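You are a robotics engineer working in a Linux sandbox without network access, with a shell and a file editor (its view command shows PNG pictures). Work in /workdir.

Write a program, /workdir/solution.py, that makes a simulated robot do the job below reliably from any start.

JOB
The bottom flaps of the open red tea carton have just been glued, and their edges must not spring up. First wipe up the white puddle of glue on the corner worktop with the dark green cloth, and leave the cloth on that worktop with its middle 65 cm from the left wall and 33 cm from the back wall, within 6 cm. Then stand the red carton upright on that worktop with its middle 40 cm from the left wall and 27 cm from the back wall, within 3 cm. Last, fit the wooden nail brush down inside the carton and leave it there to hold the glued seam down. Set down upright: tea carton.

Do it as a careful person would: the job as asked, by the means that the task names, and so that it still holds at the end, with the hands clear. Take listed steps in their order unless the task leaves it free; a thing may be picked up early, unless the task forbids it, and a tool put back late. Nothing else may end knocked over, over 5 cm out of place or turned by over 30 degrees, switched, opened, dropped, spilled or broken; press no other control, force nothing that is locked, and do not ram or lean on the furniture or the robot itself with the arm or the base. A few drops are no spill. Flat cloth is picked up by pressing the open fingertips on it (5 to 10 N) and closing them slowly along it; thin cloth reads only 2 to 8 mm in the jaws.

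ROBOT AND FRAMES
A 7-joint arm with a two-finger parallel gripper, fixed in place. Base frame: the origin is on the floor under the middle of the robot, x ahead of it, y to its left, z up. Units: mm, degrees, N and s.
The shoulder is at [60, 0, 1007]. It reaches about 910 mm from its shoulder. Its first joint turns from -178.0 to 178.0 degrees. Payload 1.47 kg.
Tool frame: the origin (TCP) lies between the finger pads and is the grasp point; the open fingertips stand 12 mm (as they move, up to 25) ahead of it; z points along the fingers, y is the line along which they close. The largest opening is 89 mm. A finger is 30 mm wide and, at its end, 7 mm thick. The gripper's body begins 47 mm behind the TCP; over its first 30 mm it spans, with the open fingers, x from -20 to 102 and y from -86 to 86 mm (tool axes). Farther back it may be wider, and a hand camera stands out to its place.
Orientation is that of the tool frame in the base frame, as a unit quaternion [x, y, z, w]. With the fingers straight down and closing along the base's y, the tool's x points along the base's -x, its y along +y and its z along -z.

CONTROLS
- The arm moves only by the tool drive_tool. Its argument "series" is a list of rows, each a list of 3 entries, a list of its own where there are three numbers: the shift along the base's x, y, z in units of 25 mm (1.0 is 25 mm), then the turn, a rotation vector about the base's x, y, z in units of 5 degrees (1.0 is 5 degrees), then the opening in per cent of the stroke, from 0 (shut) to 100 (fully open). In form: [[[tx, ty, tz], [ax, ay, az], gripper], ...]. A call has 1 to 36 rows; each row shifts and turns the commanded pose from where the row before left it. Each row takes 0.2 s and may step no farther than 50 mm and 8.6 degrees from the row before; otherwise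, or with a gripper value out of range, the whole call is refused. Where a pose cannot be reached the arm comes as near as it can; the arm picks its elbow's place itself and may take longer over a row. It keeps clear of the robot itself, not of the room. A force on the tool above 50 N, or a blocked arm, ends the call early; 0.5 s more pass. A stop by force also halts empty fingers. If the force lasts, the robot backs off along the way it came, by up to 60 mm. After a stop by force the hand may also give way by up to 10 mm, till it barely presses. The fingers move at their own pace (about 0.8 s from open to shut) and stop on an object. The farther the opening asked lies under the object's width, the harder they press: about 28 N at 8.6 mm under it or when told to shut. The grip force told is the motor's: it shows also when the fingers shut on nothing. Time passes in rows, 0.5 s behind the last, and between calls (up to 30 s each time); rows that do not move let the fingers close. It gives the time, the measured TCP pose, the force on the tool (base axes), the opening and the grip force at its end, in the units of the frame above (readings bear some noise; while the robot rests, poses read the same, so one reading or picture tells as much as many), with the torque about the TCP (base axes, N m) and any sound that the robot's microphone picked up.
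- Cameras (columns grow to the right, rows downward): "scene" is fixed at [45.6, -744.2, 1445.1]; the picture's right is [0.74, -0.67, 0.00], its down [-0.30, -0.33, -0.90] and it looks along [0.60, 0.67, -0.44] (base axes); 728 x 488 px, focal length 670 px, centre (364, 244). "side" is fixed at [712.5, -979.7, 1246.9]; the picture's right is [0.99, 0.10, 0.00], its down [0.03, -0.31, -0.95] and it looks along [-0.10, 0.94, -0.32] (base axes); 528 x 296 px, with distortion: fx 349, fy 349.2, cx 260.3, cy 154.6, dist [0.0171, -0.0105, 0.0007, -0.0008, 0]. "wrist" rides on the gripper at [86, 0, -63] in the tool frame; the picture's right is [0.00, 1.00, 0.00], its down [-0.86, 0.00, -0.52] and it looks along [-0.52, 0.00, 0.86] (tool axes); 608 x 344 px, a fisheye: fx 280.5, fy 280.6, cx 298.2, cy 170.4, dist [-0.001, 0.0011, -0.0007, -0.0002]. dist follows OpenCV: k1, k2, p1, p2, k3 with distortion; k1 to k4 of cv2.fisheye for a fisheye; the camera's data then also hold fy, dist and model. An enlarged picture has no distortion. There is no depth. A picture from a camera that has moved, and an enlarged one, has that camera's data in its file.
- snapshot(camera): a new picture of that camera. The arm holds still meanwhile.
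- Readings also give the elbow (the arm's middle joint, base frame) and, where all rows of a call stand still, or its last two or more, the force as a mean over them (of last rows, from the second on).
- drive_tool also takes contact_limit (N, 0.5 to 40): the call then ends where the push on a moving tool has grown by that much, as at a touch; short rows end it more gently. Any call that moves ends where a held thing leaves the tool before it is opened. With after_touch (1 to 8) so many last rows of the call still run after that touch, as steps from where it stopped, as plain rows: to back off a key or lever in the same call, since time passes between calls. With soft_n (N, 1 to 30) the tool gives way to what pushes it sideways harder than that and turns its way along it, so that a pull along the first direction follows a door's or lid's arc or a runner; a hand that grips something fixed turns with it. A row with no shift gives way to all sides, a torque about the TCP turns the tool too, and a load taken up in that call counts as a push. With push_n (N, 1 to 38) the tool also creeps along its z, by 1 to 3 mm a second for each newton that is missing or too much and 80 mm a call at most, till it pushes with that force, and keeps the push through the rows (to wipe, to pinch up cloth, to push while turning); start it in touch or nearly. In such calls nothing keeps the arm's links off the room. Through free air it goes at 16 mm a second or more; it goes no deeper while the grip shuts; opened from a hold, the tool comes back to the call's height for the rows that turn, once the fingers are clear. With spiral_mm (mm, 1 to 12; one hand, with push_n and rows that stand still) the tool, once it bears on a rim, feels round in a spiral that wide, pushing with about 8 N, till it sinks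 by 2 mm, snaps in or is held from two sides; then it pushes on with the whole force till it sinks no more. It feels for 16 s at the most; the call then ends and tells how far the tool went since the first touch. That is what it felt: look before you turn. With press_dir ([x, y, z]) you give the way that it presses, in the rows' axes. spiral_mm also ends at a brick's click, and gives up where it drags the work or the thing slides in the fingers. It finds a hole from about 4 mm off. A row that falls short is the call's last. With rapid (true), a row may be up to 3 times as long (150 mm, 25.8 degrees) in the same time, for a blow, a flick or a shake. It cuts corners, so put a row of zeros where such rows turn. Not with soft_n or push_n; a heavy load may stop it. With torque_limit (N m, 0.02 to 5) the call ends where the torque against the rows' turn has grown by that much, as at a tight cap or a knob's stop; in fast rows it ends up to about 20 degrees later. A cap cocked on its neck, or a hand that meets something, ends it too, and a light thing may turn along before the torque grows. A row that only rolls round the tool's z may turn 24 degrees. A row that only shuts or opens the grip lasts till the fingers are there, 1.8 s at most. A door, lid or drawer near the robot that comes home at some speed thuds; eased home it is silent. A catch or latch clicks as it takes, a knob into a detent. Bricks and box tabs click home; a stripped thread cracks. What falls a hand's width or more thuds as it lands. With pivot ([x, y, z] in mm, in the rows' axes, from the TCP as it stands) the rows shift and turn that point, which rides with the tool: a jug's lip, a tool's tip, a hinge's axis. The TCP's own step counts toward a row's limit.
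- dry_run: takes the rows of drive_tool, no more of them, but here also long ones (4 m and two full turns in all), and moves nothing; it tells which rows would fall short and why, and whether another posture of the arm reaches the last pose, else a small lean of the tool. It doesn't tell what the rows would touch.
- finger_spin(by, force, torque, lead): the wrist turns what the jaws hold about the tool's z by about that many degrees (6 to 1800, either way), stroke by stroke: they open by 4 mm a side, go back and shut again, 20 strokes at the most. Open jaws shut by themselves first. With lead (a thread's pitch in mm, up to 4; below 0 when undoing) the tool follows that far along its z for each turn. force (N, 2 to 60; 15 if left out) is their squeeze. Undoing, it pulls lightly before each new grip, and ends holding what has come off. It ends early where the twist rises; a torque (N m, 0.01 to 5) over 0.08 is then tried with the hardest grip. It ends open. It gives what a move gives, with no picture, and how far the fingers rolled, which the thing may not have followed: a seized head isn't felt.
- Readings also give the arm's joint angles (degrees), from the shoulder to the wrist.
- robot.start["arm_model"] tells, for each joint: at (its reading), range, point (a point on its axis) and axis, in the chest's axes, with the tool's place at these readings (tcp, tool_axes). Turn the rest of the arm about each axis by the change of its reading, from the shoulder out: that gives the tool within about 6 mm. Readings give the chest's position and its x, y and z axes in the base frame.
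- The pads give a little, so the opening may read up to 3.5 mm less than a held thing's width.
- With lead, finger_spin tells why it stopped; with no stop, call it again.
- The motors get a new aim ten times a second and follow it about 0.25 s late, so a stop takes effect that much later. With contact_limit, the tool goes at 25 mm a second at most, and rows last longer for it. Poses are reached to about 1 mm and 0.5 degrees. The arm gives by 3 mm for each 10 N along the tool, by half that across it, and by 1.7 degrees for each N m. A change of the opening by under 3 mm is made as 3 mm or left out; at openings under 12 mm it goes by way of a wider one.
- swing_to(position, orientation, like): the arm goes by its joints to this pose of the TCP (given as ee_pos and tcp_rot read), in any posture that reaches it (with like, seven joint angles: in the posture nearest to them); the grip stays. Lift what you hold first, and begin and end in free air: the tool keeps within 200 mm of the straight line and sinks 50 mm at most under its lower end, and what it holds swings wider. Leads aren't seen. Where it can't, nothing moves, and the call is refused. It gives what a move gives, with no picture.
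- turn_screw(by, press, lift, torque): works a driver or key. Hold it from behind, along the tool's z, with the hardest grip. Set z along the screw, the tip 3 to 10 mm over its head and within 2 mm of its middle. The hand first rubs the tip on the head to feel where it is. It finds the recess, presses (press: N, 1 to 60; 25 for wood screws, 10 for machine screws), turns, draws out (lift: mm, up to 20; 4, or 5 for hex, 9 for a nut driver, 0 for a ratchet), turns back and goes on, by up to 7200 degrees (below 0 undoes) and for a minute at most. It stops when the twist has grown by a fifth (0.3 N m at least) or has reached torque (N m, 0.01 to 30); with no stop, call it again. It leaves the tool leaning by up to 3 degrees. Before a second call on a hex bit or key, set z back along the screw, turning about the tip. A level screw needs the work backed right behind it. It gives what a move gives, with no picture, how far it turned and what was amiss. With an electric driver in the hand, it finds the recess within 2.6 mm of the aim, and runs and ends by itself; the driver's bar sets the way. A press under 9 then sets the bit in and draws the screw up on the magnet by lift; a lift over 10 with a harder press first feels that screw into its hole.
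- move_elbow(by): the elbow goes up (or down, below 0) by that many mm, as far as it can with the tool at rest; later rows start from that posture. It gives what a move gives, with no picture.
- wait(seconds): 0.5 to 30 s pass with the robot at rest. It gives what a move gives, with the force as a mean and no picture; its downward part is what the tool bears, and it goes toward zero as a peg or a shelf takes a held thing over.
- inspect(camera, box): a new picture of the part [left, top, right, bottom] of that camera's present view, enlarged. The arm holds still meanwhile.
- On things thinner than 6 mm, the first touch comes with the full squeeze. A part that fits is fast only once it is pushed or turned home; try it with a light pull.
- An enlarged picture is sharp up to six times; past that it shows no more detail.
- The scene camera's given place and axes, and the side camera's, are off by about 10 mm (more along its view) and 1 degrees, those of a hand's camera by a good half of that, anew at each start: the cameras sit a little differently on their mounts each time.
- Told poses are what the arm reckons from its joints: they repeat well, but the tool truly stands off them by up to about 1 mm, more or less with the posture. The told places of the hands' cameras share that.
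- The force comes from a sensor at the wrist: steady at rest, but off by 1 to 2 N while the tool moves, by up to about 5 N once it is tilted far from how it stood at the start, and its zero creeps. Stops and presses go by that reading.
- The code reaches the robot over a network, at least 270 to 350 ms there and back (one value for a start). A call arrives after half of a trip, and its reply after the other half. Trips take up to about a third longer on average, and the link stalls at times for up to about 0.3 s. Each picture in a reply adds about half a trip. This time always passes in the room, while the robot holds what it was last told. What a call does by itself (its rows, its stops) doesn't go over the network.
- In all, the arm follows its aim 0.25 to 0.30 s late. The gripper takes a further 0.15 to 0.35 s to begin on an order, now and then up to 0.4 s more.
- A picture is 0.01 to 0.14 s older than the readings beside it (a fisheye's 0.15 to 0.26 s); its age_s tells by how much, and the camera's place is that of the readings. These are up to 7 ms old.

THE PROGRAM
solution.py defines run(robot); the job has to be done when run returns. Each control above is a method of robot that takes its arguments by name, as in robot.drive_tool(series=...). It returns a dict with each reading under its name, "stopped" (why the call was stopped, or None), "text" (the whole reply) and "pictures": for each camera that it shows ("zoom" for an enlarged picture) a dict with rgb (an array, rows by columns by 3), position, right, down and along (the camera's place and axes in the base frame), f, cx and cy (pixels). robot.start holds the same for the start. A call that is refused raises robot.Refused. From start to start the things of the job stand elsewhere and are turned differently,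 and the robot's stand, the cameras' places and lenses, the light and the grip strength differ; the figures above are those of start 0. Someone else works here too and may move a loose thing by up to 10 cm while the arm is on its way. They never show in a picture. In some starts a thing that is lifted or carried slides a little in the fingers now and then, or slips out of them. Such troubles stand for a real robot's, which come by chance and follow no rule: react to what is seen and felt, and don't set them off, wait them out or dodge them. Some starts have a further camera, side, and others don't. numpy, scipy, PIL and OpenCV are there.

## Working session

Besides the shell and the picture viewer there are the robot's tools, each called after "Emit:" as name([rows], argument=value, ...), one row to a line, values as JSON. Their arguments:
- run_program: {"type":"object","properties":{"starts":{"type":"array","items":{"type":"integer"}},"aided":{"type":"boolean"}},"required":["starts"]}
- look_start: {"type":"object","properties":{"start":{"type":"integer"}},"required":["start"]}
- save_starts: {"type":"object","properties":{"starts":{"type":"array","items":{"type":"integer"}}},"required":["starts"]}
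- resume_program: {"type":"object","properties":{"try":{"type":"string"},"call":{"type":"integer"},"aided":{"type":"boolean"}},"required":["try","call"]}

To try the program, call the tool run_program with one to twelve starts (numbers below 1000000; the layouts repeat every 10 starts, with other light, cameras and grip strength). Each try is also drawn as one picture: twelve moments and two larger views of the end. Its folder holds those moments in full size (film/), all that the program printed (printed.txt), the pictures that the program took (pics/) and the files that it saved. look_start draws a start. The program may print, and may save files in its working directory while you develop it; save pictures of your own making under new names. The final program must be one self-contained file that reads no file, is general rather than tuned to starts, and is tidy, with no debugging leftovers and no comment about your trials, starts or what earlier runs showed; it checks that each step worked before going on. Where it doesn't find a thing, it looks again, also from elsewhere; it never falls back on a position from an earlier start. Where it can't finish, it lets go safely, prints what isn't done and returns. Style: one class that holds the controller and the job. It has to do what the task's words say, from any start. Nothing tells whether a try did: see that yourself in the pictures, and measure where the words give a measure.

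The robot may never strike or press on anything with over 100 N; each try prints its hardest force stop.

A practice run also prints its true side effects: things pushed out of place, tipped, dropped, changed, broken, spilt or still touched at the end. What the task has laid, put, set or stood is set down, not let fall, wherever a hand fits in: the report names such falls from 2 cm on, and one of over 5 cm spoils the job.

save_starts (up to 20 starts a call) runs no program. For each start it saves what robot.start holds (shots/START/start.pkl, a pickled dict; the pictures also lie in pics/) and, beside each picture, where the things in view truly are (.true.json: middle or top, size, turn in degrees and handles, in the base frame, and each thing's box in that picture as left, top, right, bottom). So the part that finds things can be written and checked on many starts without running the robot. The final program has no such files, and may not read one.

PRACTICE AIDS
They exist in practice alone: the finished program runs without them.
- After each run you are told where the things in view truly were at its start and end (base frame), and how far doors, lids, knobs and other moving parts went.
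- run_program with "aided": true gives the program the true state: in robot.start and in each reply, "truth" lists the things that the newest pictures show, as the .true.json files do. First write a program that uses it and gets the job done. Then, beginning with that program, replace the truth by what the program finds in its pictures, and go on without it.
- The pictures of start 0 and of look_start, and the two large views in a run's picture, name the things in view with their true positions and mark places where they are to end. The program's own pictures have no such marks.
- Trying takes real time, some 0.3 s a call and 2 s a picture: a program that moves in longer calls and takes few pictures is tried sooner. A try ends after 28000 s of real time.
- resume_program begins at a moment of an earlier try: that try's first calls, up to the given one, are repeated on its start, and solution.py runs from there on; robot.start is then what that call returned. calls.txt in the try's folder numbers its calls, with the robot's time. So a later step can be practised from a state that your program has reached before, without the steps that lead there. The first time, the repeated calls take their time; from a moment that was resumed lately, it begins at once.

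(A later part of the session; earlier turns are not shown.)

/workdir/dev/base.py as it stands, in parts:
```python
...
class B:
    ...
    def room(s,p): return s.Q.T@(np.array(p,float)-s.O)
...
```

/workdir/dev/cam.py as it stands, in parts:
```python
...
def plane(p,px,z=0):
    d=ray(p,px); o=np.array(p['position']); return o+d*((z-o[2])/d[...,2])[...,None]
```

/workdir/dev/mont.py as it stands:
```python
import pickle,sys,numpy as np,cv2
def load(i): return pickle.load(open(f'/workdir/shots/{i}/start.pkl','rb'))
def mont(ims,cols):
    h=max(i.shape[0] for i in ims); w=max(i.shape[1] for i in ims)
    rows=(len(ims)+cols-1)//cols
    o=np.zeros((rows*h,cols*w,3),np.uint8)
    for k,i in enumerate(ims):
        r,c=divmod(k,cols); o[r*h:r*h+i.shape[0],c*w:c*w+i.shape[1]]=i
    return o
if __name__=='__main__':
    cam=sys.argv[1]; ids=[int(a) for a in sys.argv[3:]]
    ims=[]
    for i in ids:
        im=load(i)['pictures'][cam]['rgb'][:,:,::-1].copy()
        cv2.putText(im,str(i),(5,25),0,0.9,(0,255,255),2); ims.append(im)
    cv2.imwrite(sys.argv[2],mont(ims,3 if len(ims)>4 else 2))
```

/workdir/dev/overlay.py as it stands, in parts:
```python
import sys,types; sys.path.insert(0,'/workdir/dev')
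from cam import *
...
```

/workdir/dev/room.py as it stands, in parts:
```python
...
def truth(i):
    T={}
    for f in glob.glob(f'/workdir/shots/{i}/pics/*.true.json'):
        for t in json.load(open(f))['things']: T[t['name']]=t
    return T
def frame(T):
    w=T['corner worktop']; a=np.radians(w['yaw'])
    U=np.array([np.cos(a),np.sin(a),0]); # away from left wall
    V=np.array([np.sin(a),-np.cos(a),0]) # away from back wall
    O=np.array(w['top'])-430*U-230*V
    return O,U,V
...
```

View /workdir/view/a.png

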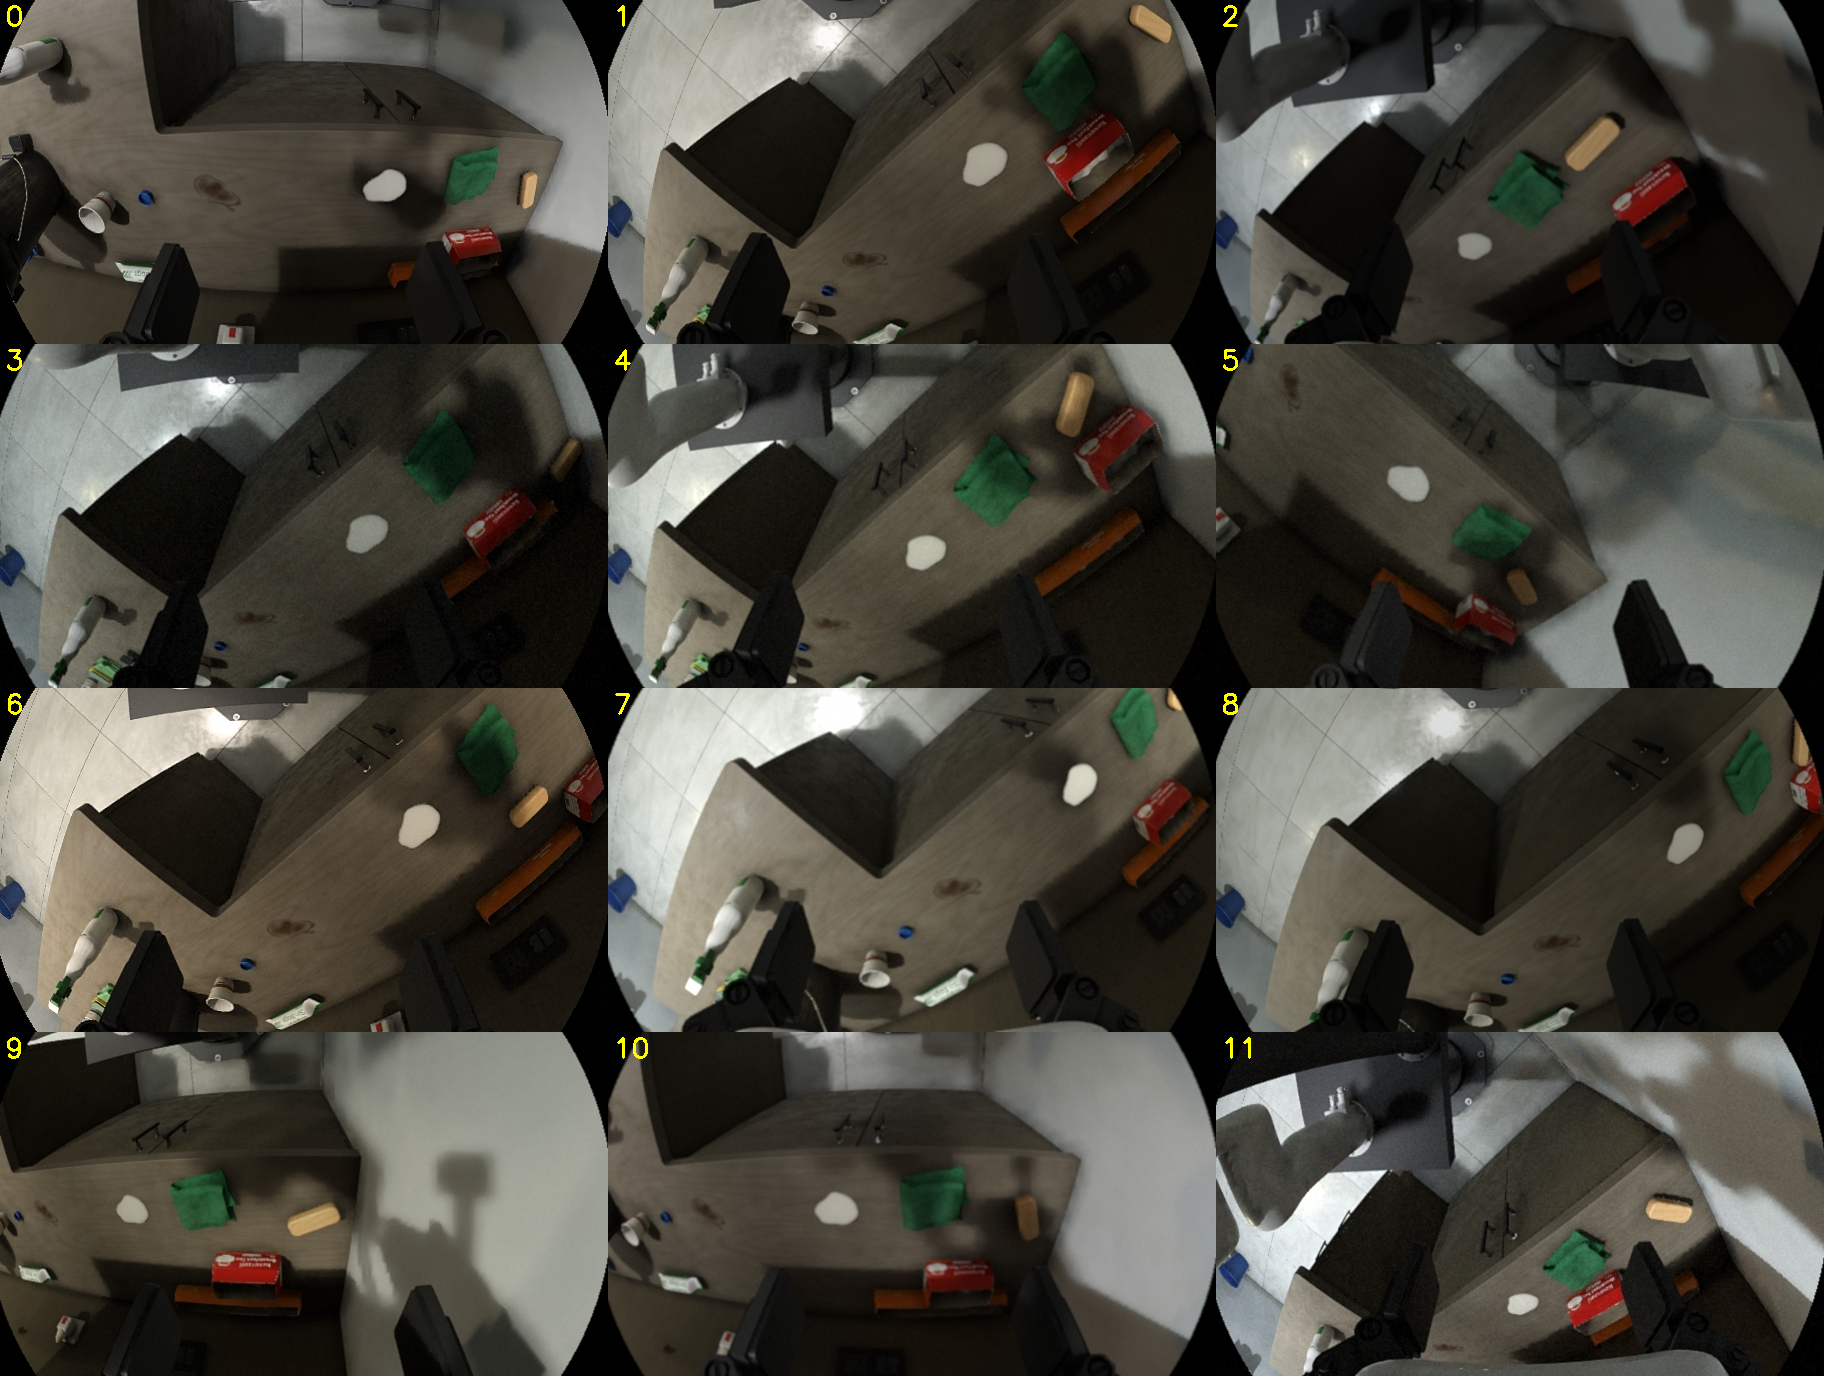

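View /workdir/view/b.png

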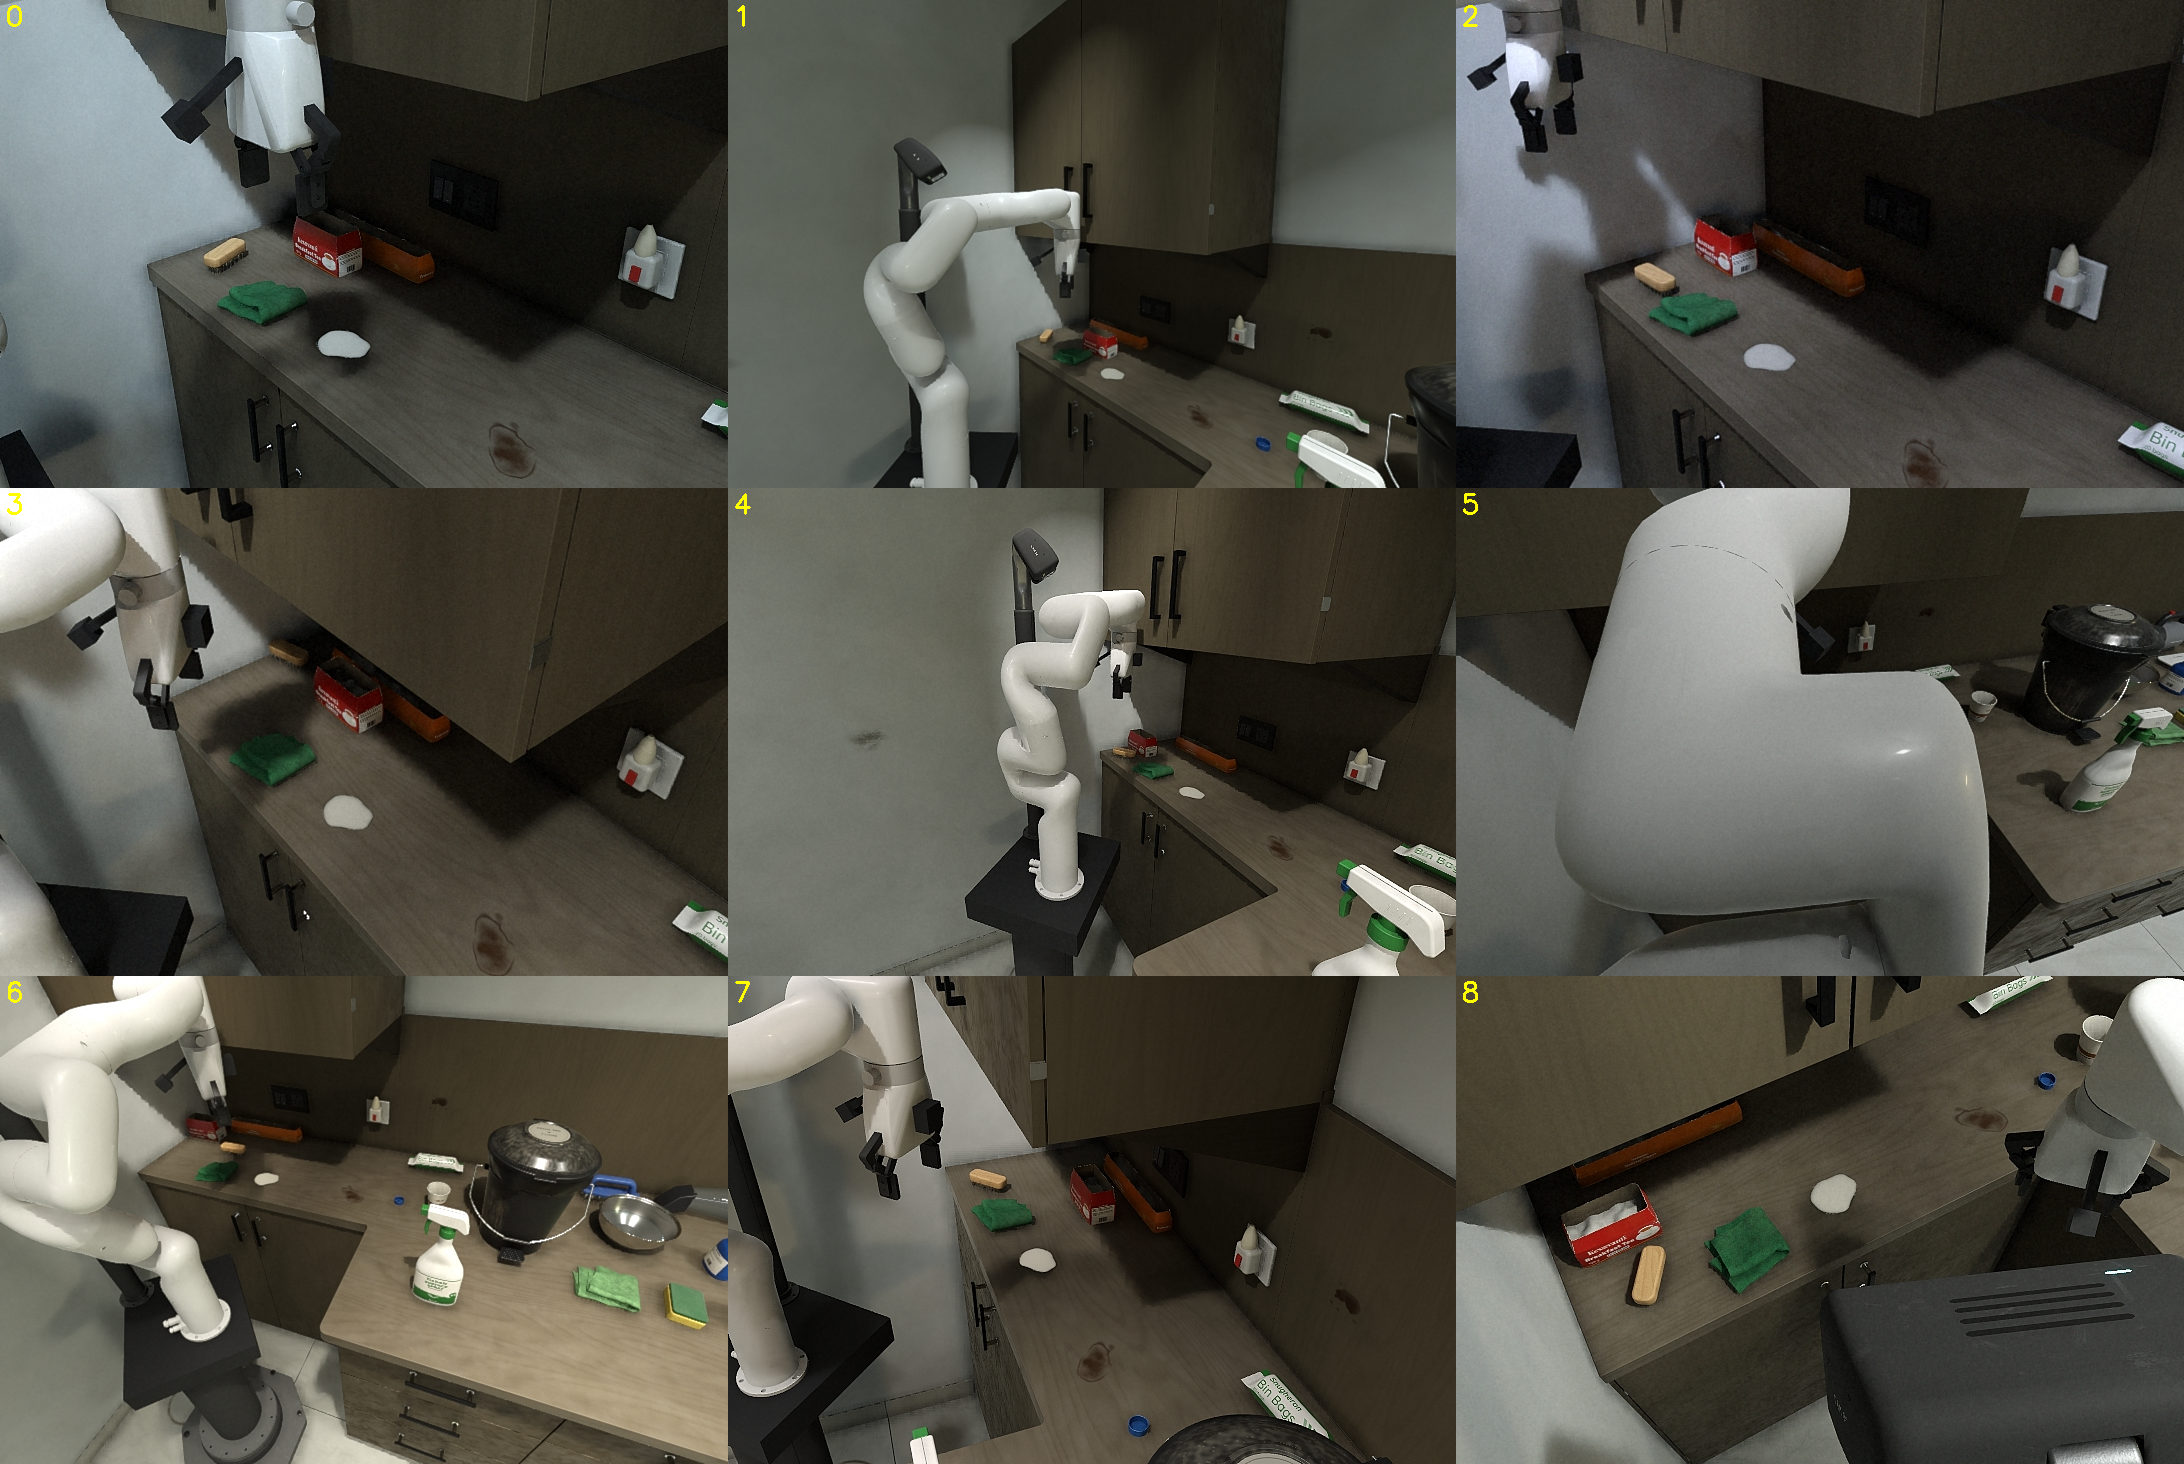

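```bash
mkdir -p /workdir/src && cd /workdir && cat > src/00_head.py <<'EOF'
"""Wipe up the glue, put the cloth aside, stand the tea carton in its place and fit the nail brush into it.

Everything is reckoned in a room frame that the hand camera measures anew at each start: the origin is the
worktop's corner between the left and the back wall, x runs along the back wall, y points into it, z is up.
Lengths are in mm, angles in degrees. A pose is a pair (position, rotation matrix).
"""
import itertools

import cv2
import numpy as np
from scipy import ndimage
from scipy.optimize import least_squares, minimize
from scipy.spatial.transform import Rotation

UP = np.array([0.0, 0.0, 1.0])

CLOTH_GOAL, CLOTH_SLACK = np.array([650.0, -330.0, 0.0]), 35.0
CARTON_GOAL, CARTON_SLACK = np.array([400.0, -270.0, 0.0]), 14.0

CARTON = np.array([140.0, 66.0, 78.0])
BRUSH = np.array([95.0, 36.0, 34.0])
STROKE = 89.0

USUAL_HEIGHT = 850.0    # of a worktop; only the first guess for measuring it
WORKTOP_DEPTH = 436.0

# What the arm has to keep off, as boxes (lowest corner, highest corner).
FURNITURE = {
    "left wall": ((-500, -1500, -900), (0, 500, 1500)),
    "back wall": ((-500, 0, -900), (1500, 500, 1500)),
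    "worktop": ((0, -440, -900), (1500, 0, 0)),
    "wall cabinet": ((0, -425, 460), (840, 0, 1500)),
    "cabinet handles": ((350, -462, 530), (490, -425, 800)),
    "things along the back wall": ((0, -86, 0), (1500, 0, 50)),
    "things on the next worktop": ((850, -1500, -900), (1500, 0, 350)),
}
AMPLE, TIGHT = 20.0, 4.0    # clearance that is sought, and the least that is accepted


class GlueJob:
    """The robot's controller and the job that it does."""

    def __init__(self, robot):
        self.robot = robot
        self.state = robot.start
        self.arm = {key: np.array(value, float) for key, value in robot.start["arm_model"].items()}
        self.axes, self.origin = np.eye(3), np.array([0.0, 0.0, USUAL_HEIGHT])
        self.camera_error = np.zeros(6)
        self.opening = robot.start["grip_width"]
        self.furniture = {}
        self.things = {}
        self.held = None
        self.views = []

EOF
cat > src/10_geom.py <<'EOF'
    # ------------------------------------------------------------------ geometry

    @staticmethod
    def turn(vector):
        """Rotation matrix of a rotation vector in degrees."""
        return cv2.Rodrigues(np.radians(np.asarray(vector, float)))[0]

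    @staticmethod
    def turn_between(before, after):
        """Rotation vector in degrees that leads from one orientation to another."""
        return Rotation.from_matrix(after @ before.T).as_rotvec(degrees=True)

    @staticmethod
    def heading(azimuth):
        return np.array([np.cos(np.radians(azimuth)), np.sin(np.radians(azimuth)), 0.0])

    @staticmethod
    def azimuth(vector):
        return np.degrees(np.arctan2(vector[1], vector[0]))

    def hand(self, yaw, lean=0.0, towards=-90.0):
        """Orientation with the fingers down and the camera at azimuth yaw, the wrist then leant over."""
        upright = np.column_stack([self.heading(yaw), self.heading(yaw - 90), -UP])
        return self.turn(lean * self.heading(towards + 90)) @ upright

    def yaw_and_tilt(self, rotation):
        """Splits an orientation so that the yaw never wraps except where the camera faces the robot."""
        axis = np.cross(-UP, rotation[:, 2])
        tilt = axis / (np.linalg.norm(axis) + 1e-9) * np.degrees(np.arccos(np.clip(-rotation[2, 2], -1, 1)))
        return (self.azimuth(self.turn(-tilt) @ rotation[:, 0]) + 90) % 360 - 90, tilt

    def to_room(self, point):
        return (np.asarray(point, float) - self.origin) @ self.axes

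    def shift_frame(self, origin, yaw=0.0):
        """Moves the room frame to a point of itself and turns it there."""
        self.origin = self.origin + self.axes @ origin
        self.axes = self.axes @ self.turn(yaw * UP)

    @property
    def pose(self):
        return self.to_room(self.state["ee_pos"]), self.axes.T @ Rotation.from_quat(self.state["tcp_rot"]).as_matrix()

    @property
    def joints(self):
        return np.array(self.state["joint angles"], float)

    @property
    def shoulder(self):
        return self.chain(self.joints)[0][1]

    # ------------------------------------------------------------------ the arm's model

    def chain(self, joints):
        """Points and axes of the joints, and the tool's pose."""
        rotation = self.axes.T @ np.array(self.state["chest axes"]).T
        shift = self.to_room(self.state["chest position"])
        points, axes = [], []
        for angle, point, axis in zip(joints - self.arm["at"], self.arm["point"], self.arm["axis"]):
            points.append(rotation @ point + shift)
            axes.append(rotation @ axis)
            rotation = rotation @ self.turn(axis * angle)
            shift = points[-1] - rotation @ point
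        return np.array(points), np.array(axes), (rotation @ self.arm["tcp"] + shift, rotation @ self.arm["tool_axes"].T)

    def track(self, joints, pose, rounds=2, free=np.ones(7)):
        """Joint angles that the least joint motion leads to at a pose, or None where it is out of reach."""
        for _ in range(rounds):
            points, axes, (position, rotation) = self.chain(joints)
            error = np.r_[pose[0] - position, 300 * cv2.Rodrigues(pose[1] @ rotation.T)[0].ravel()]
            jacobian = np.hstack([np.cross(axes, position - points), 300 * axes]).T * free
            step = np.degrees(jacobian.T @ np.linalg.solve(jacobian @ jacobian.T + np.eye(6), error))
            joints = joints + np.clip(step, -25, 25)
        inside = np.all((joints > self.arm["range"][:, 0] + 4) & (joints < self.arm["range"][:, 1] - 4))
        return joints if inside and np.linalg.norm(error) < 12 else None

    def posture(self, pose):
        """Joint angles for a pose with the elbow straight up, or None."""
        reach = self.azimuth(self.axes @ (pose[0] - 200 * pose[1][:, 2] - self.shoulder))
        roll = reach - self.azimuth(self.axes[:, 0]) - self.yaw_and_tilt(pose[1])[0]
        seed = np.array([reach, 0, 0, 100, 0, 75, (roll + 180) % 360 - 180])
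        return self.track(seed, pose, rounds=9, free=np.array([1, 1, 0, 1, 1, 1, 1]))

    @staticmethod
    def tip_length(opening):
        """How far the fingertips stand ahead of the TCP."""
        return np.sqrt(55 ** 2 - (opening / 2 - 9) ** 2) - 29.3

    def hand_balls(self, opening):
        """Balls (x, y, z, radius) that cover the hand, in the tool's frame; the first eight are the pads."""
        tip, half = self.tip_length(opening), opening / 2
        balls = [(x, side * (half + 4), tip - back, 6) for x in (-9, 9) for side in (-1, 1) for back in (6, 22)]
        for side in (-1, 1):
            balls += [(0, side * (half + 12), tip - 45, 15), (0, side * (half + 26), tip - 62, 16),
                      (0, side * 25, -77, 30), (0, side * 18, -110, 38)]
        return np.array(balls + [(-44, 0, -98, 26), (88, 0, -66, 22), (60, 0, -100, 14)], float)

    def body_balls(self, joints, opening, held):
        """Centres and radii of balls that cover the hand, the arm and what is held."""
        points, axes, (position, rotation) = self.chain(joints)
        local = self.hand_balls(opening) if held is None else np.vstack([self.hand_balls(opening), held])
        forearm = np.array([(back, 0, 50) for back in range(150, 345, 24)] + [
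            (135, 10, 46), (120, 20, 42), (105, 30, 40), (90, 40, 38), (60, 52, 36), (30, 58, 36), (0, 58, 38)])
        top = points[6] - 97 * axes[6]
        centres = np.vstack([position + local[:, :3] @ rotation.T,
                             points[4] - np.outer(forearm[:, 0], axes[4]) - np.outer(forearm[:, 1], axes[5]),
                             np.linspace(points[4], top, 3), np.linspace(top, points[6], 4), points[3]])
        return centres, np.r_[local[:, 3], forearm[:, 2], [44] * 7, 62]

    def clearance(self, joints, opening, held=None, ignore=()):
        """Least distance of the robot and its load from the furniture and the loose things."""
        centres, radii = self.body_balls(joints, opening, held)
        above_worktop = np.ones(len(radii), bool)
        above_worktop[:8] = False
        above_worktop[19:19 + (0 if held is None else len(held))] = False
        least = np.inf
        for name, (middle, rotation, size) in {**self.furniture, **self.things}.items():
            if name not in ignore:
                outside = np.abs((centres - middle) @ rotation) - size / 2
                gaps = np.linalg.norm(np.maximum(outside, 0), axis=1) + np.minimum(outside.max(axis=1), 0) - radii
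                least = min(least, gaps[above_worktop].min() if name == "worktop" else gaps.min())
        return least

    def between(self, start, goal, stride=30.0, swivel=7.5):
        """Evenly spaced poses after start, up to goal."""
        (yaw0, tilt0), (yaw1, tilt1) = self.yaw_and_tilt(start[1]), self.yaw_and_tilt(goal[1])
        count = int(np.ceil(max(np.linalg.norm(goal[0] - start[0]) / stride, 1e-3,
                                (abs(yaw1 - yaw0) + np.linalg.norm(tilt1 - tilt0)) / swivel)))
        return [(start[0] + k * (goal[0] - start[0]),
                 self.turn(tilt0 + k * (tilt1 - tilt0)) @ self.hand(yaw0 + k * (yaw1 - yaw0)))
                for k in np.arange(1, count + 1) / count]

EOF
cat > src/30_cam.py <<'EOF'
    # ------------------------------------------------------------------ cameras

    def camera(self, view):
        """A picture's camera place and axes (as rows) in the room frame."""
        axes = np.array([view["right"], view["down"], view["along"]])
        error = self.camera_error if view["on_hand"] else np.zeros(6)
        return self.to_room(view["position"] + error[:3] @ axes), self.turn(error[3:]) @ axes @ self.axes

    def project(self, view, points):
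        place, axes = self.camera(view)
        local = (np.asarray(points, float) - place) @ axes.T
        radius = np.hypot(local[..., 0], local[..., 1]) + 1e-9
        angle = np.arctan2(radius, local[..., 2])
        if view.get("model") == "fisheye":
            bent = angle * np.polyval(np.r_[view["dist"][::-1], 1], np.minimum(angle, 1.5) ** 2)
        else:
            bent = np.tan(np.minimum(angle, 1.5))
        return local[..., :2] * (bent / radius)[..., None] * (view["f"], view.get("fy", view["f"])) + (view["cx"], view["cy"])

    def on_level(self, view, pixels, height):
        """Where the rays of some pixels meet a level plane."""
        place, axes = self.camera(view)
        flat = (np.asarray(pixels, float) - (view["cx"], view["cy"])) / (view["f"], view.get("fy", view["f"]))
        bent = np.linalg.norm(flat, axis=-1, keepdims=True) + 1e-9
        if view.get("model") == "fisheye":
            angle = bent / np.polyval(np.r_[view["dist"][::-1], 1], bent ** 2)
        else:
            angle = np.arctan(bent)
        rays = np.concatenate([flat / bent * np.sin(angle), np.cos(angle)], axis=-1) @ axes
        return place + rays * (height - place[2]) / np.minimum(rays[..., 2:], -1e-3)

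    def prepare(self, picture, on_hand=True):
        """Adds to a picture its log colours and the mask of the pixels that show the room."""
        view = dict(picture, on_hand=on_hand)
        smooth = cv2.GaussianBlur(picture["rgb"].astype(np.float32), (0, 0), 0.8)
        view["log"] = np.log(smooth + 4)
        free = np.zeros(smooth.shape[:2], np.uint8)
        cv2.circle(free, (round(view["cx"]), round(view["cy"])), round(view["f"] * 1.04) if on_hand else 9999, 1, -1)
        if on_hand:
            position, rotation = self.pose
            width = self.state["grip_width"]
            for side in (-1, 1):
                finger = np.array(list(itertools.product(
                    (-19, 19), side * (width / 2 + np.array([-5, 17])), (self.tip_length(width) + 5, -45))))
                outline = self.project(view, position + finger @ rotation.T)
                cv2.fillConvexPoly(free, cv2.convexHull(outline.astype(np.int32)), 0)
        view["free"] = free.astype(np.float32)
        return view

    def look(self, camera="wrist"):
        return self.prepare(self.robot.snapshot(camera=camera)["pictures"][camera], camera == "wrist")

    def sample(self, view, image, points):
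        """Values of an image at the pixels that show a grid of points; NaN where they are hidden."""
        pixels = self.project(view, points).astype(np.float32)
        values = cv2.remap(image, pixels, None, cv2.INTER_LINEAR)
        values[cv2.remap(view["free"], pixels, None, cv2.INTER_LINEAR) < 0.99] = np.nan
        return values

    @staticmethod
    def grid(middle, reach, pitch):
        """A level grid of points: rows run along x, columns along y."""
        x, y = np.meshgrid(*(np.arange(-r, r + pitch / 2, pitch) for r in np.broadcast_to(reach, 2)))
        return np.dstack([x, y, 0 * x]) + middle

EOF
cat > dev/off.py <<'EOF'
import sys,glob,pickle,numpy as np,cv2,types
sys.path.insert(0,'/workdir/dev')
from room import truth
from mont import mont,load
src=''.join(open(f).read() for f in sorted(glob.glob('/workdir/src/*.py')))
M=types.ModuleType('M'); exec(compile(src,'prog','exec'),M.__dict__); open('/tmp/prog.py','w').write(src)
UP=M.UP
def job(start):
    r=types.SimpleNamespace(start=start); return M.GlueJob(r)
def trueframe(j,T):
    w=T['corner worktop']; j.axes=j.turn(w['yaw']*UP); j.origin=np.array(w['top'])-j.axes@[430,-230,0]
    j.furniture={n:((np.add(a,b))/2,np.eye(3),np.subtract(b,a)*1.) for n,(a,b) in M.FURNITURE.items()}
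def show(im): return (255*np.clip(np.nan_to_num(im)/255.,0,1)**0.7).astype(np.uint8)[:,:,::-1].copy()
EOF
cat > /tmp/t1.py <<'EOF'
import sys; sys.path.insert(0,'/workdir/dev')
from off import *
import time
for i in range(20):
    s=load(i); j=job(s); trueframe(j,truth(i)); sh=j.shoulder; p,R=j.pose; q=j.joints
    c0=j.clearance(q,89)
    low=(np.r_[p[:2],sh[2]+50],R); cs=[]
    for P in j.between((p,R),low):
        q=j.track(q,P); cs.append(j.clearance(q,89))
    hub=(sh+[0,300,50],j.hand(90,45)); qh=j.posture(hub)
    c2=[j.clearance(q+(qh-q)*k,89) for k in np.linspace(0,1,20)]
    c3=[]; qq=qh; P0=hub
    for y in (0,90,180,90):
        P1=(hub[0],j.hand(y,45))
        for P in j.between(P0,P1): qq=j.track(qq,P); c3.append(j.clearance(qq,89))
        P0=P1
    print(i,p.round(),round(j.yaw_and_tilt(R)[0]),j.joints.round(),'c0 %.0f down %.0f swing %.0f rolls %.0f'%(c0,min(cs),min(c2),min(c3)),qh.round(),qq.round())
t=time.time()
for k in range(100): j.track(qq,P); j.clearance(qq,89)
print((time.time()-t)/100)
EOF
python /tmp/t1.py
```

```text
0 [ 618. -524.  358.] 270 [-40. -11.   4.  88.   1. 102. 145.] c0 29 down 36 swing 55 rolls 156 [  0. -78.   0. 171.  -0.  42.   0.] [  0. -78.   0. 171.  -0.  42.   0.]
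1 [ 447. -517.  330.] 225 [  43.  -21.    0.  103.    0.   98. -137.] c0 11 down 11 swing 48 rolls 167 [ 45. -78.   0. 171.  -0.  42.   0.] [ 45. -78.   0. 171.  -0.  42.   0.]
2 [ 165. -507.  321.] 225 [ 80. -16.   1. 100.   0.  96. -99.] c0 38 down 38 swing 38 rolls 139 [ 45. -78.   0. 171.  -0.  42.   0.] [ 45. -78.   0. 171.  -0.  42.   0.]
3 [ 407. -535.  324.] 225 [  51.  -34.    0.  113.    0.  101. -129.] c0 29 down 29 swing 61 rolls 139 [ 45. -78.   0. 171.   0.  42.  -0.] [ 45. -78.   0. 171.   0.  42.  -0.]
4 [ 315. -517.  325.] 225 [ 81. -17.   0. 100.   0.  97. -98.] c0 20 down 21 swing 48 rolls 139 [ 45. -78.   0. 171.  -0.  42.   0.] [ 45. -78.   0. 171.  -0.  42.   0.]
5 [ 398. -535.  380.] -45 [-52. -28.  -2.  99.  -1. 109. 127.] c0 28 down 28 swing 61 rolls 139 [-45. -78.   0. 171.   0.  41.  -0.] [-45. -78.   0. 171.   0.  41.  -0.]
6 [ 533. -537.  349.] 225 [  45.  -32.    0.  107.    0.  105. -134.] c0 42 down 43 swing 68 rolls 139 [ 45. -78.   0. 171.   0.  42.  -0.] [ 45. -78.   0. 171.   0.  42.  -0.]
7 [ 665. -568.  364.] 225 [  92.  -36.  -44.   93.  -27.  113. -137.] c0 86 down 88 swing 99 rolls 166 [ 45. -78.   0. 171.  -0.  42.   0.] [ 45. -78.   0. 171.  -0.  42.   0.]
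8 [ 594. -620.  313.] 225 [  65.  -43.  -23.  116.  -16.  104. -136.] c0 145 down 146 swing 152 rolls 166 [ 45. -78.   0. 171.   0.  42.  -0.] [ 45. -78.   0. 171.   0.  42.  -0.]
9 [ 110. -526.  386.] 270 [  57.   -6.   -0.   78.   -0.  108. -123.] c0 23 down 23 swing 23 rolls 122 [  0. -78.   0. 171.  -0.  41.   0.] [  0. -78.   0. 171.  -0.  41.   0.]
10 [ 326. -520.  371.] 270 [ 106.  -47.  -43.   91.  -36.  122. -127.] c0 18 down 13 swing 46 rolls 156 [  0. -78.   0. 171.   0.  42.   0.] [  0. -78.   0. 171.   0.  42.   0.]
11 [ 157. -640.  328.] 225 [ 96. -19.   0. 101.   0.  98. -84.] c0 72 down 72 swing 72 rolls 167 [ 45. -78.   0. 171.  -0.  42.   0.] [ 45. -78.   0. 171.  -0.  42.   0.]
12 [ 146. -518.  356.] 225 [ 84. -13.   0.  90.   0. 102. -96.] c0 36 down 45 swing 49 rolls 139 [ 45. -78.   0. 171.   0.  41.  -0.] [ 45. -78.   0. 171.   0.  41.  -0.]
13 [ 200. -516.  305.] 225 [ 83. -16.   0. 103.   0.  94. -97.] c0 47 down 47 swing 47 rolls 139 [ 45. -78.   0. 171.   0.  41.   0.] [ 45. -78.   0. 171.   0.  41.   0.]
14 [ 626. -563.  368.] 225 [  65.  -36.  -20.  103.  -13.  111. -136.] c0 81 down 83 swing 94 rolls 139 [ 45. -78.   0. 171.   0.  42.   0.] [ 45. -78.   0. 171.   0.  42.   0.]
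15 [ 577. -495.  320.] -45 [-78. -14.  -2.  98.  -0.  96. 100.] c0 26 down 26 swing 27 rolls 139 [-45. -78.   0. 171.  -0.  42.   0.] [-45. -78.   0. 171.  -0.  42.   0.]
16 [ 327. -533.  337.] 225 [ 81. -20.   1. 100.   0. 100. -98.] c0 30 down 31 swing 62 rolls 139 [ 45. -78.   0. 171.   0.  41.  -0.] [ 45. -78.   0. 171.   0.  41.  -0.]
17 [ 569. -609.  378.] 225 [  63.  -34.  -19.  100.  -11.  112. -137.] c0 118 down 122 swing 139 rolls 167 [ 45. -78.   0. 171.  -0.  41.   0.] [ 45. -78.   0. 171.  -0.  41.  -0.]
18 [ 264. -506.  342.] 225 [  76.   -6.    1.   86.    0.  100. -103.] c0 28 down 37 swing 37 rolls 167 [ 45. -78.   0. 171.   0.  41.   0.] [ 45. -78.   0. 171.   0.  41.   0.]
19 [ 530. -496.  308.] 270 [-92. -55.  32. 115.  29. 113. 120.] c0 8 down 8 swing 27 rolls 122 [ -0. -78.   0. 171.   0.  42.  -0.] [ -0. -78.   0. 171.   0.  42.  -0.]
0.0005254173278808594
```

```bash
cd /workdir && cat > /tmp/t2.py <<'EOF'
import sys; sys.path.insert(0,'/workdir/dev')
from off import *
for i in range(20):
    s=load(i); j=job(s); T=truth(i); trueframe(j,T); v=j.prepare(s['pictures']['wrist'])
    def col(X,r):
        a=j.sample(v,v['log'],j.grid(X,r,2)).reshape(-1,3); a=np.nanmedian(a,0); return '%.1f %5.2f %5.2f'%(a.mean(),a[0]-a[1],a[1]-a[2])
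    b=j.to_room(T['nail brush']['centre']); c=j.to_room(T['tea box']['centre'])
    print(i,'top',col([560,-330,0],30),'| shade',col([500,-100,0],10),'| glue',col([457,-322,0],12),'| cloth',col([282,-352,15],25),'| brush',col([b[0],b[1],34],7),'| red',col(c+[-55,-31,15],(8,0.1)),'| orange',col([380,-84,25],(15,0.1)),'| stain',col([775,-310,0],10))
EOF
python /tmp/t2.py 2>/dev/null
```

```text
0 top 4.1  0.10  0.17 | shade 2.9  0.15  0.29 | glue 5.1  0.02  0.05 | cloth 4.1 -0.72  0.41 | brush 5.1  0.19  0.33 | red 3.7  1.32  0.23 | orange nan   nan   nan | stain 3.8  0.29  0.32
1 top 4.1  0.11  0.23 | shade nan   nan   nan | glue 5.1  0.03  0.10 | cloth 3.2 -0.73  0.51 | brush 4.9  0.22  0.41 | red 3.0  1.69  0.34 | orange 3.3  0.80  1.21 | stain 3.8  0.25  0.32
2 top 3.9  0.07  0.16 | shade 2.3  0.14  0.25 | glue 4.9 -0.00  0.06 | cloth 3.8 -0.73  0.41 | brush 4.8  0.22  0.37 | red 3.4  1.80  0.26 | orange 2.1  0.64  0.44 | stain nan   nan   nan
3 top 4.0  0.06  0.18 | shade nan   nan   nan | glue 4.9 -0.02  0.08 | cloth 3.0 -0.84  0.47 | brush 3.2  0.25  0.48 | red 2.8  1.56  0.28 | orange 3.1  0.80  1.09 | stain 3.6  0.22  0.29
4 top 4.3  0.08  0.22 | shade 3.2  0.08  0.30 | glue 5.2 -0.00  0.09 | cloth 3.9 -0.73  0.47 | brush 4.4  0.23  0.48 | red 4.0  1.08  0.12 | orange nan   nan   nan | stain 4.3  0.11  0.22
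5 top 4.1  0.06  0.19 | shade 3.0  0.11  0.29 | glue 5.1 -0.01  0.06 | cloth 3.8 -0.78  0.45 | brush 3.9  0.26  0.50 | red 3.3  1.02  0.08 | orange nan   nan   nan | stain 3.7  0.22  0.29
6 top 4.2  0.15  0.27 | shade 3.2  0.14  0.33 | glue 5.2  0.06  0.13 | cloth 3.0 -0.73  0.59 | brush 4.9  0.27  0.47 | red nan   nan   nan | orange 3.0  0.71  1.22 | stain 3.9  0.31  0.36
7 top 4.2  0.09  0.21 | shade 3.3  0.16  0.30 | glue 5.3  0.01  0.08 | cloth 4.3 -0.69  0.44 | brush nan   nan   nan | red 3.6  1.26  0.30 | orange 3.3  0.80  1.40 | stain 4.4  0.10  0.21
8 top 4.0  0.09  0.25 | shade 2.8  0.12  0.35 | glue 4.9  0.01  0.10 | cloth 3.8 -0.75  0.50 | brush nan   nan   nan | red nan   nan   nan | orange 3.3  0.74  1.00 | stain 3.7  0.19  0.31
9 top 4.3  0.11  0.26 | shade nan   nan   nan | glue 5.1  0.02  0.12 | cloth 4.1 -0.70  0.50 | brush 5.0  0.18  0.41 | red 3.6  1.59  0.35 | orange nan   nan   nan | stain 4.1  0.18  0.30
10 top 4.2  0.10  0.17 | shade 3.1  0.17  0.28 | glue 5.1  0.02  0.05 | cloth 3.6 -0.72  0.45 | brush 4.0  0.29  0.46 | red 3.0  1.56  0.28 | orange 3.4  0.84  1.17 | stain 3.9  0.23  0.25
11 top 4.4  0.07  0.16 | shade 2.8  0.21  0.34 | glue 5.2  0.01  0.05 | cloth 4.3 -0.71  0.38 | brush 5.2  0.17  0.31 | red nan   nan   nan | orange 2.7  0.41  0.55 | stain 4.6  0.07  0.14
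12 top 3.9  0.14  0.21 | shade 2.4  0.19  0.27 | glue 4.9  0.05  0.10 | cloth 3.8 -0.66  0.47 | brush 4.7  0.26  0.42 | red 3.5  1.86  0.33 | orange 2.7  0.76  0.69 | stain nan   nan   nan
13 top 3.9  0.09  0.23 | shade 2.4  0.14  0.32 | glue 4.9  0.01  0.12 | cloth 3.7 -0.74  0.48 | brush 3.2  0.29  0.56 | red nan   nan   nan | orange 3.0  0.83  1.14 | stain nan   nan   nan
14 top 4.1  0.11  0.22 | shade 3.2  0.11  0.27 | glue 5.2  0.02  0.08 | cloth 4.0 -0.70  0.45 | brush nan   nan   nan | red nan   nan   nan | orange 3.5  0.80  1.41 | stain 3.8  0.25  0.34
15 top 4.0  0.10  0.18 | shade nan   nan   nan | glue 5.0  0.01  0.06 | cloth 3.8 -0.70  0.41 | brush 4.9  0.22  0.36 | red 4.0  0.62  0.05 | orange 3.2  0.83  1.41 | stain 3.7  0.23  0.26
16 top 4.4  0.12  0.29 | shade 3.3  0.14  0.29 | glue 5.3  0.03  0.13 | cloth 4.0 -0.69  0.54 | brush 5.0  0.23  0.46 | red 3.5  0.98  0.19 | orange nan   nan   nan | stain 4.2  0.21  0.32
17 top 4.4  0.09  0.20 | shade 3.1  0.14  0.30 | glue 5.2  0.02  0.07 | cloth 4.1 -0.73  0.44 | brush 5.0  0.15  0.29 | red 3.0  0.45  0.33 | orange 3.0  0.89  1.25 | stain 4.0  0.22  0.29
18 top 4.2  0.13  0.22 | shade 3.0  0.16  0.29 | glue 5.1  0.04  0.09 | cloth 4.0 -0.69  0.47 | brush 4.0  0.32  0.51 | red 3.0  1.42  0.19 | orange nan   nan   nan | stain 3.7  0.26  0.33
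19 top 4.3  0.17  0.27 | shade 2.9  0.20  0.34 | glue 5.1  0.08  0.13 | cloth 3.1 -0.65  0.55 | brush 5.0  0.24  0.42 | red 4.0  1.56  0.40 | orange 3.3  0.86  1.51 | stain 4.1  0.25  0.35
```

```bash
cd /workdir && cat > src/20_move.py <<'EOF'
    # ------------------------------------------------------------------ moving

    def drive(self, rows, **options):
        """Sends rows (shift, turn, opening) given in the room frame; tells why the arm stopped, or None."""
        series = [[(self.axes @ shift / 25).tolist(), (self.axes @ turn / 5).tolist(), float(100 * opening / STROKE)]
                  for shift, turn, opening in rows]
        self.opening = rows[-1][2]
        for first in range(0, len(series), 36):
            self.state = self.robot.drive_tool(series=series[first:first + 36], **options)
            if self.state["stopped"]:
                break
        return self.state["stopped"]

    def still(self, openings):
        return [(np.zeros(3), np.zeros(3), opening) for opening in openings]

    def follow(self, poses, stride=30.0, swivel=7.5, **options):
        """Leads the tool along straight lines through some poses; tells whether it got to the last one."""
        path = [self.pose]
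        for pose in poses:
            path += self.between(path[-1], pose, stride, swivel)
        rows = [(b[0] - a[0], self.turn_between(a[1], b[1]), self.opening) for a, b in zip(path, path[1:])]
        stopped = self.drive(rows + self.still([self.opening]), **options)
        return not stopped and self.is_at(poses[-1])

    def is_at(self, pose):
        position, rotation = self.pose
        return np.linalg.norm(position - pose[0]) < 6 and np.linalg.norm(self.turn_between(rotation, pose[1])) < 3

    def set_opening(self, opening, rows=4):
        self.drive(self.still(list(np.linspace(self.opening, opening, rows + 1)[1:]) + [opening] * 3))

    def swing(self, pose):
        """Goes to a pose by the joints, which also brings the elbow back up."""
        joints = self.posture(pose)
        self.state = self.robot.swing_to(
            position=(self.origin + self.axes @ pose[0]).tolist(),
            orientation=Rotation.from_matrix(self.axes @ pose[1]).as_quat().tolist(),
            like=joints.tolist())

EOF
cat > src/40_room.py <<'EOF'
    # ------------------------------------------------------------------ measuring the room

    def green_patch(self, view, height=15.0):
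        """Outline of the largest dark green patch within reach, laid on a level plane; None if there is none."""
        log = view["log"]
        green = (log[..., 1] - log[..., 0] > 0.42) & (log[..., 1] - log[..., 2] > 0.1) & (view["free"] > 0)
        green = cv2.morphologyEx(green.astype(np.uint8), cv2.MORPH_CLOSE, np.ones((3, 3)))
        best, best_area = None, 2500
        for contour in cv2.findContours(green, cv2.RETR_EXTERNAL, cv2.CHAIN_APPROX_NONE)[0]:
            outline = self.on_level(view, contour[:, 0], height)[:, :2].astype(np.float32)
            area = cv2.contourArea(outline)
            if best_area < area < 40000 and np.linalg.norm(outline.mean(axis=0) - self.shoulder[:2]) < 850:
                best, best_area = outline, area
        return best

    @staticmethod
    def middle_of(outline):
        moments = cv2.moments(outline.astype(np.float32))
        return np.array([moments["m10"], moments["m01"], 0.0]) / moments["m00"]

    def furniture_yaw(self, views, middle):
        """Direction, within a quarter turn, that the straight level edges round a point share."""
        angles, weights = [], []
        for view in views:
            plan = self.sample(view, view["log"].mean(axis=2), self.grid(middle, 400, 2))
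            grey = np.clip((np.nan_to_num(plan, nan=3.0) - 1.5) * 62, 0, 255).astype(np.uint8)
            seen = ndimage.binary_erosion(np.isfinite(plan), iterations=4)
            lines = cv2.createLineSegmentDetector().detect(grey)[0]
            for x0, y0, x1, y1 in [] if lines is None else lines[:, 0]:
                if seen[int((y0 + y1) / 2), int((x0 + x1) / 2)]:
                    angles.append(self.azimuth((x1 - x0, y1 - y0)))
                    weights.append(np.hypot(x1 - x0, y1 - y0) ** 2)
        if not angles:
            raise RuntimeError("no edge of the furniture is to be seen")
        trials = np.arange(-45, 45, 0.1)
        apart = (np.subtract.outer(trials, angles) + 45) % 90 - 45
        return trials[np.argmax(np.exp(-0.5 * (apart / 1.2) ** 2) @ weights)]

    def face_the_worktop(self):
        """Puts the frame under the shoulder with y towards the back wall; gives the cloth's rough place."""
        views = [self.prepare(picture, name == "wrist") for name, picture in self.robot.start["pictures"].items()]
        for view in sorted(views, key=lambda view: not view["on_hand"]):
            outline = self.green_patch(view)
            if outline is not None:
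                below = self.shoulder * (1, 1, 0)
                self.shift_frame(below, self.azimuth(self.middle_of(outline) - below) - 90)
                self.shift_frame(np.zeros(3), self.furniture_yaw([view], self.middle_of(self.green_patch(view))))
                return self.middle_of(self.green_patch(view))
        raise RuntimeError("no camera shows the cloth")

EOF
cat > /tmp/t3.py <<'EOF'
import sys; sys.path.insert(0,'/workdir/dev')
from off import *
for i in range(20):
    s=load(i); j=job(s); T=truth(i); c=j.face_the_worktop(); e=j.azimuth(j.axes[:,0])-T['corner worktop']['yaw']
    out=[round(e,1),(c-j.to_room(T['dark green cloth']['centre']))[:2].round()]
    for cam in ('scene','side'):
        if cam in s['pictures']:
            s2=dict(s,pictures={cam:s['pictures'][cam]}); j=job(s2)
            try: c=j.face_the_worktop(); out+=[cam,round(j.azimuth(j.axes[:,0])-T['corner worktop']['yaw'],1),(c-j.to_room(T['dark green cloth']['centre']))[:2].round()]
            except Exception as ex: out+=[cam,str(ex)]
    print(i,*out)
EOF
python /tmp/t3.py
```

```text
0 0.1 [-3.  1.] scene -0.8 [27. 16.] side -0.3 [-5. -9.]
1 0.4 [-7. -7.] scene 60.0 [-10. -27.] side 0.3 [-31.   2.]
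2 0.2 [ -5. -12.] scene 0.9 [ 18. -35.] side -24.5 [15. -4.]
3 0.4 [-2. -0.] scene 0.2 [20. 13.] side -22.6 [-1. -2.]
4 -0.5 [-1. -9.] scene -1.2 [-61.  48.] side -0.2 [-21. -13.]
5 0.3 [-5.  2.] scene no camera shows the cloth side -12.9 [17.  5.]
6 -0.4 [-6.  1.] scene 0.3 [20. -5.] side -12.8 [-4. -3.]
7 -0.3 [  9. -16.] scene 0.8 [-21. -29.] side -18.8 [ 43. -13.]
8 0.2 [ 10. -15.] scene 0.8 [-6.  5.] side -15.1 [ 5. -5.]
9 -0.1 [8. 3.] scene 0.5 [  1. -23.] side -18.5 [-18. -13.]
10 0.1 [-2. -4.] scene 1.8 [ 38. -52.] side -0.5 [-2.  7.]
11 -0.4 [-15. -16.] scene 0.1 [-19. -20.] side -18.7 [-12. -14.]
12 -0.5 [ -7. -14.] scene -0.5 [-28.   1.] side -23.9 [-34.  -1.]
13 0.6 [-10.  -0.] scene 0.3 [ -4. -18.] side -0.3 [-37.   7.]
14 0.3 [-7. -2.] scene 64.7 [-12. -29.] side 0.2 [ 4. -5.]
15 -0.4 [ 0. -1.] scene 0.1 [12. -5.] side -1.6 [-4. -4.]
16 0.2 [-9. -2.] scene 64.2 [ 2. 14.] side -0.5 [-5.  1.]
17 -0.0 [15. -6.] scene 68.6 [-26.  15.] side -18.2 [-1. -4.]
18 0.6 [ 3. -1.] scene -0.6 [ 12. -28.] side 0.3 [-14. -12.]
19 0.7 [-10.  -8.] scene 0.9 [ 35. -47.] side 68.6 [-17.  16.]
```

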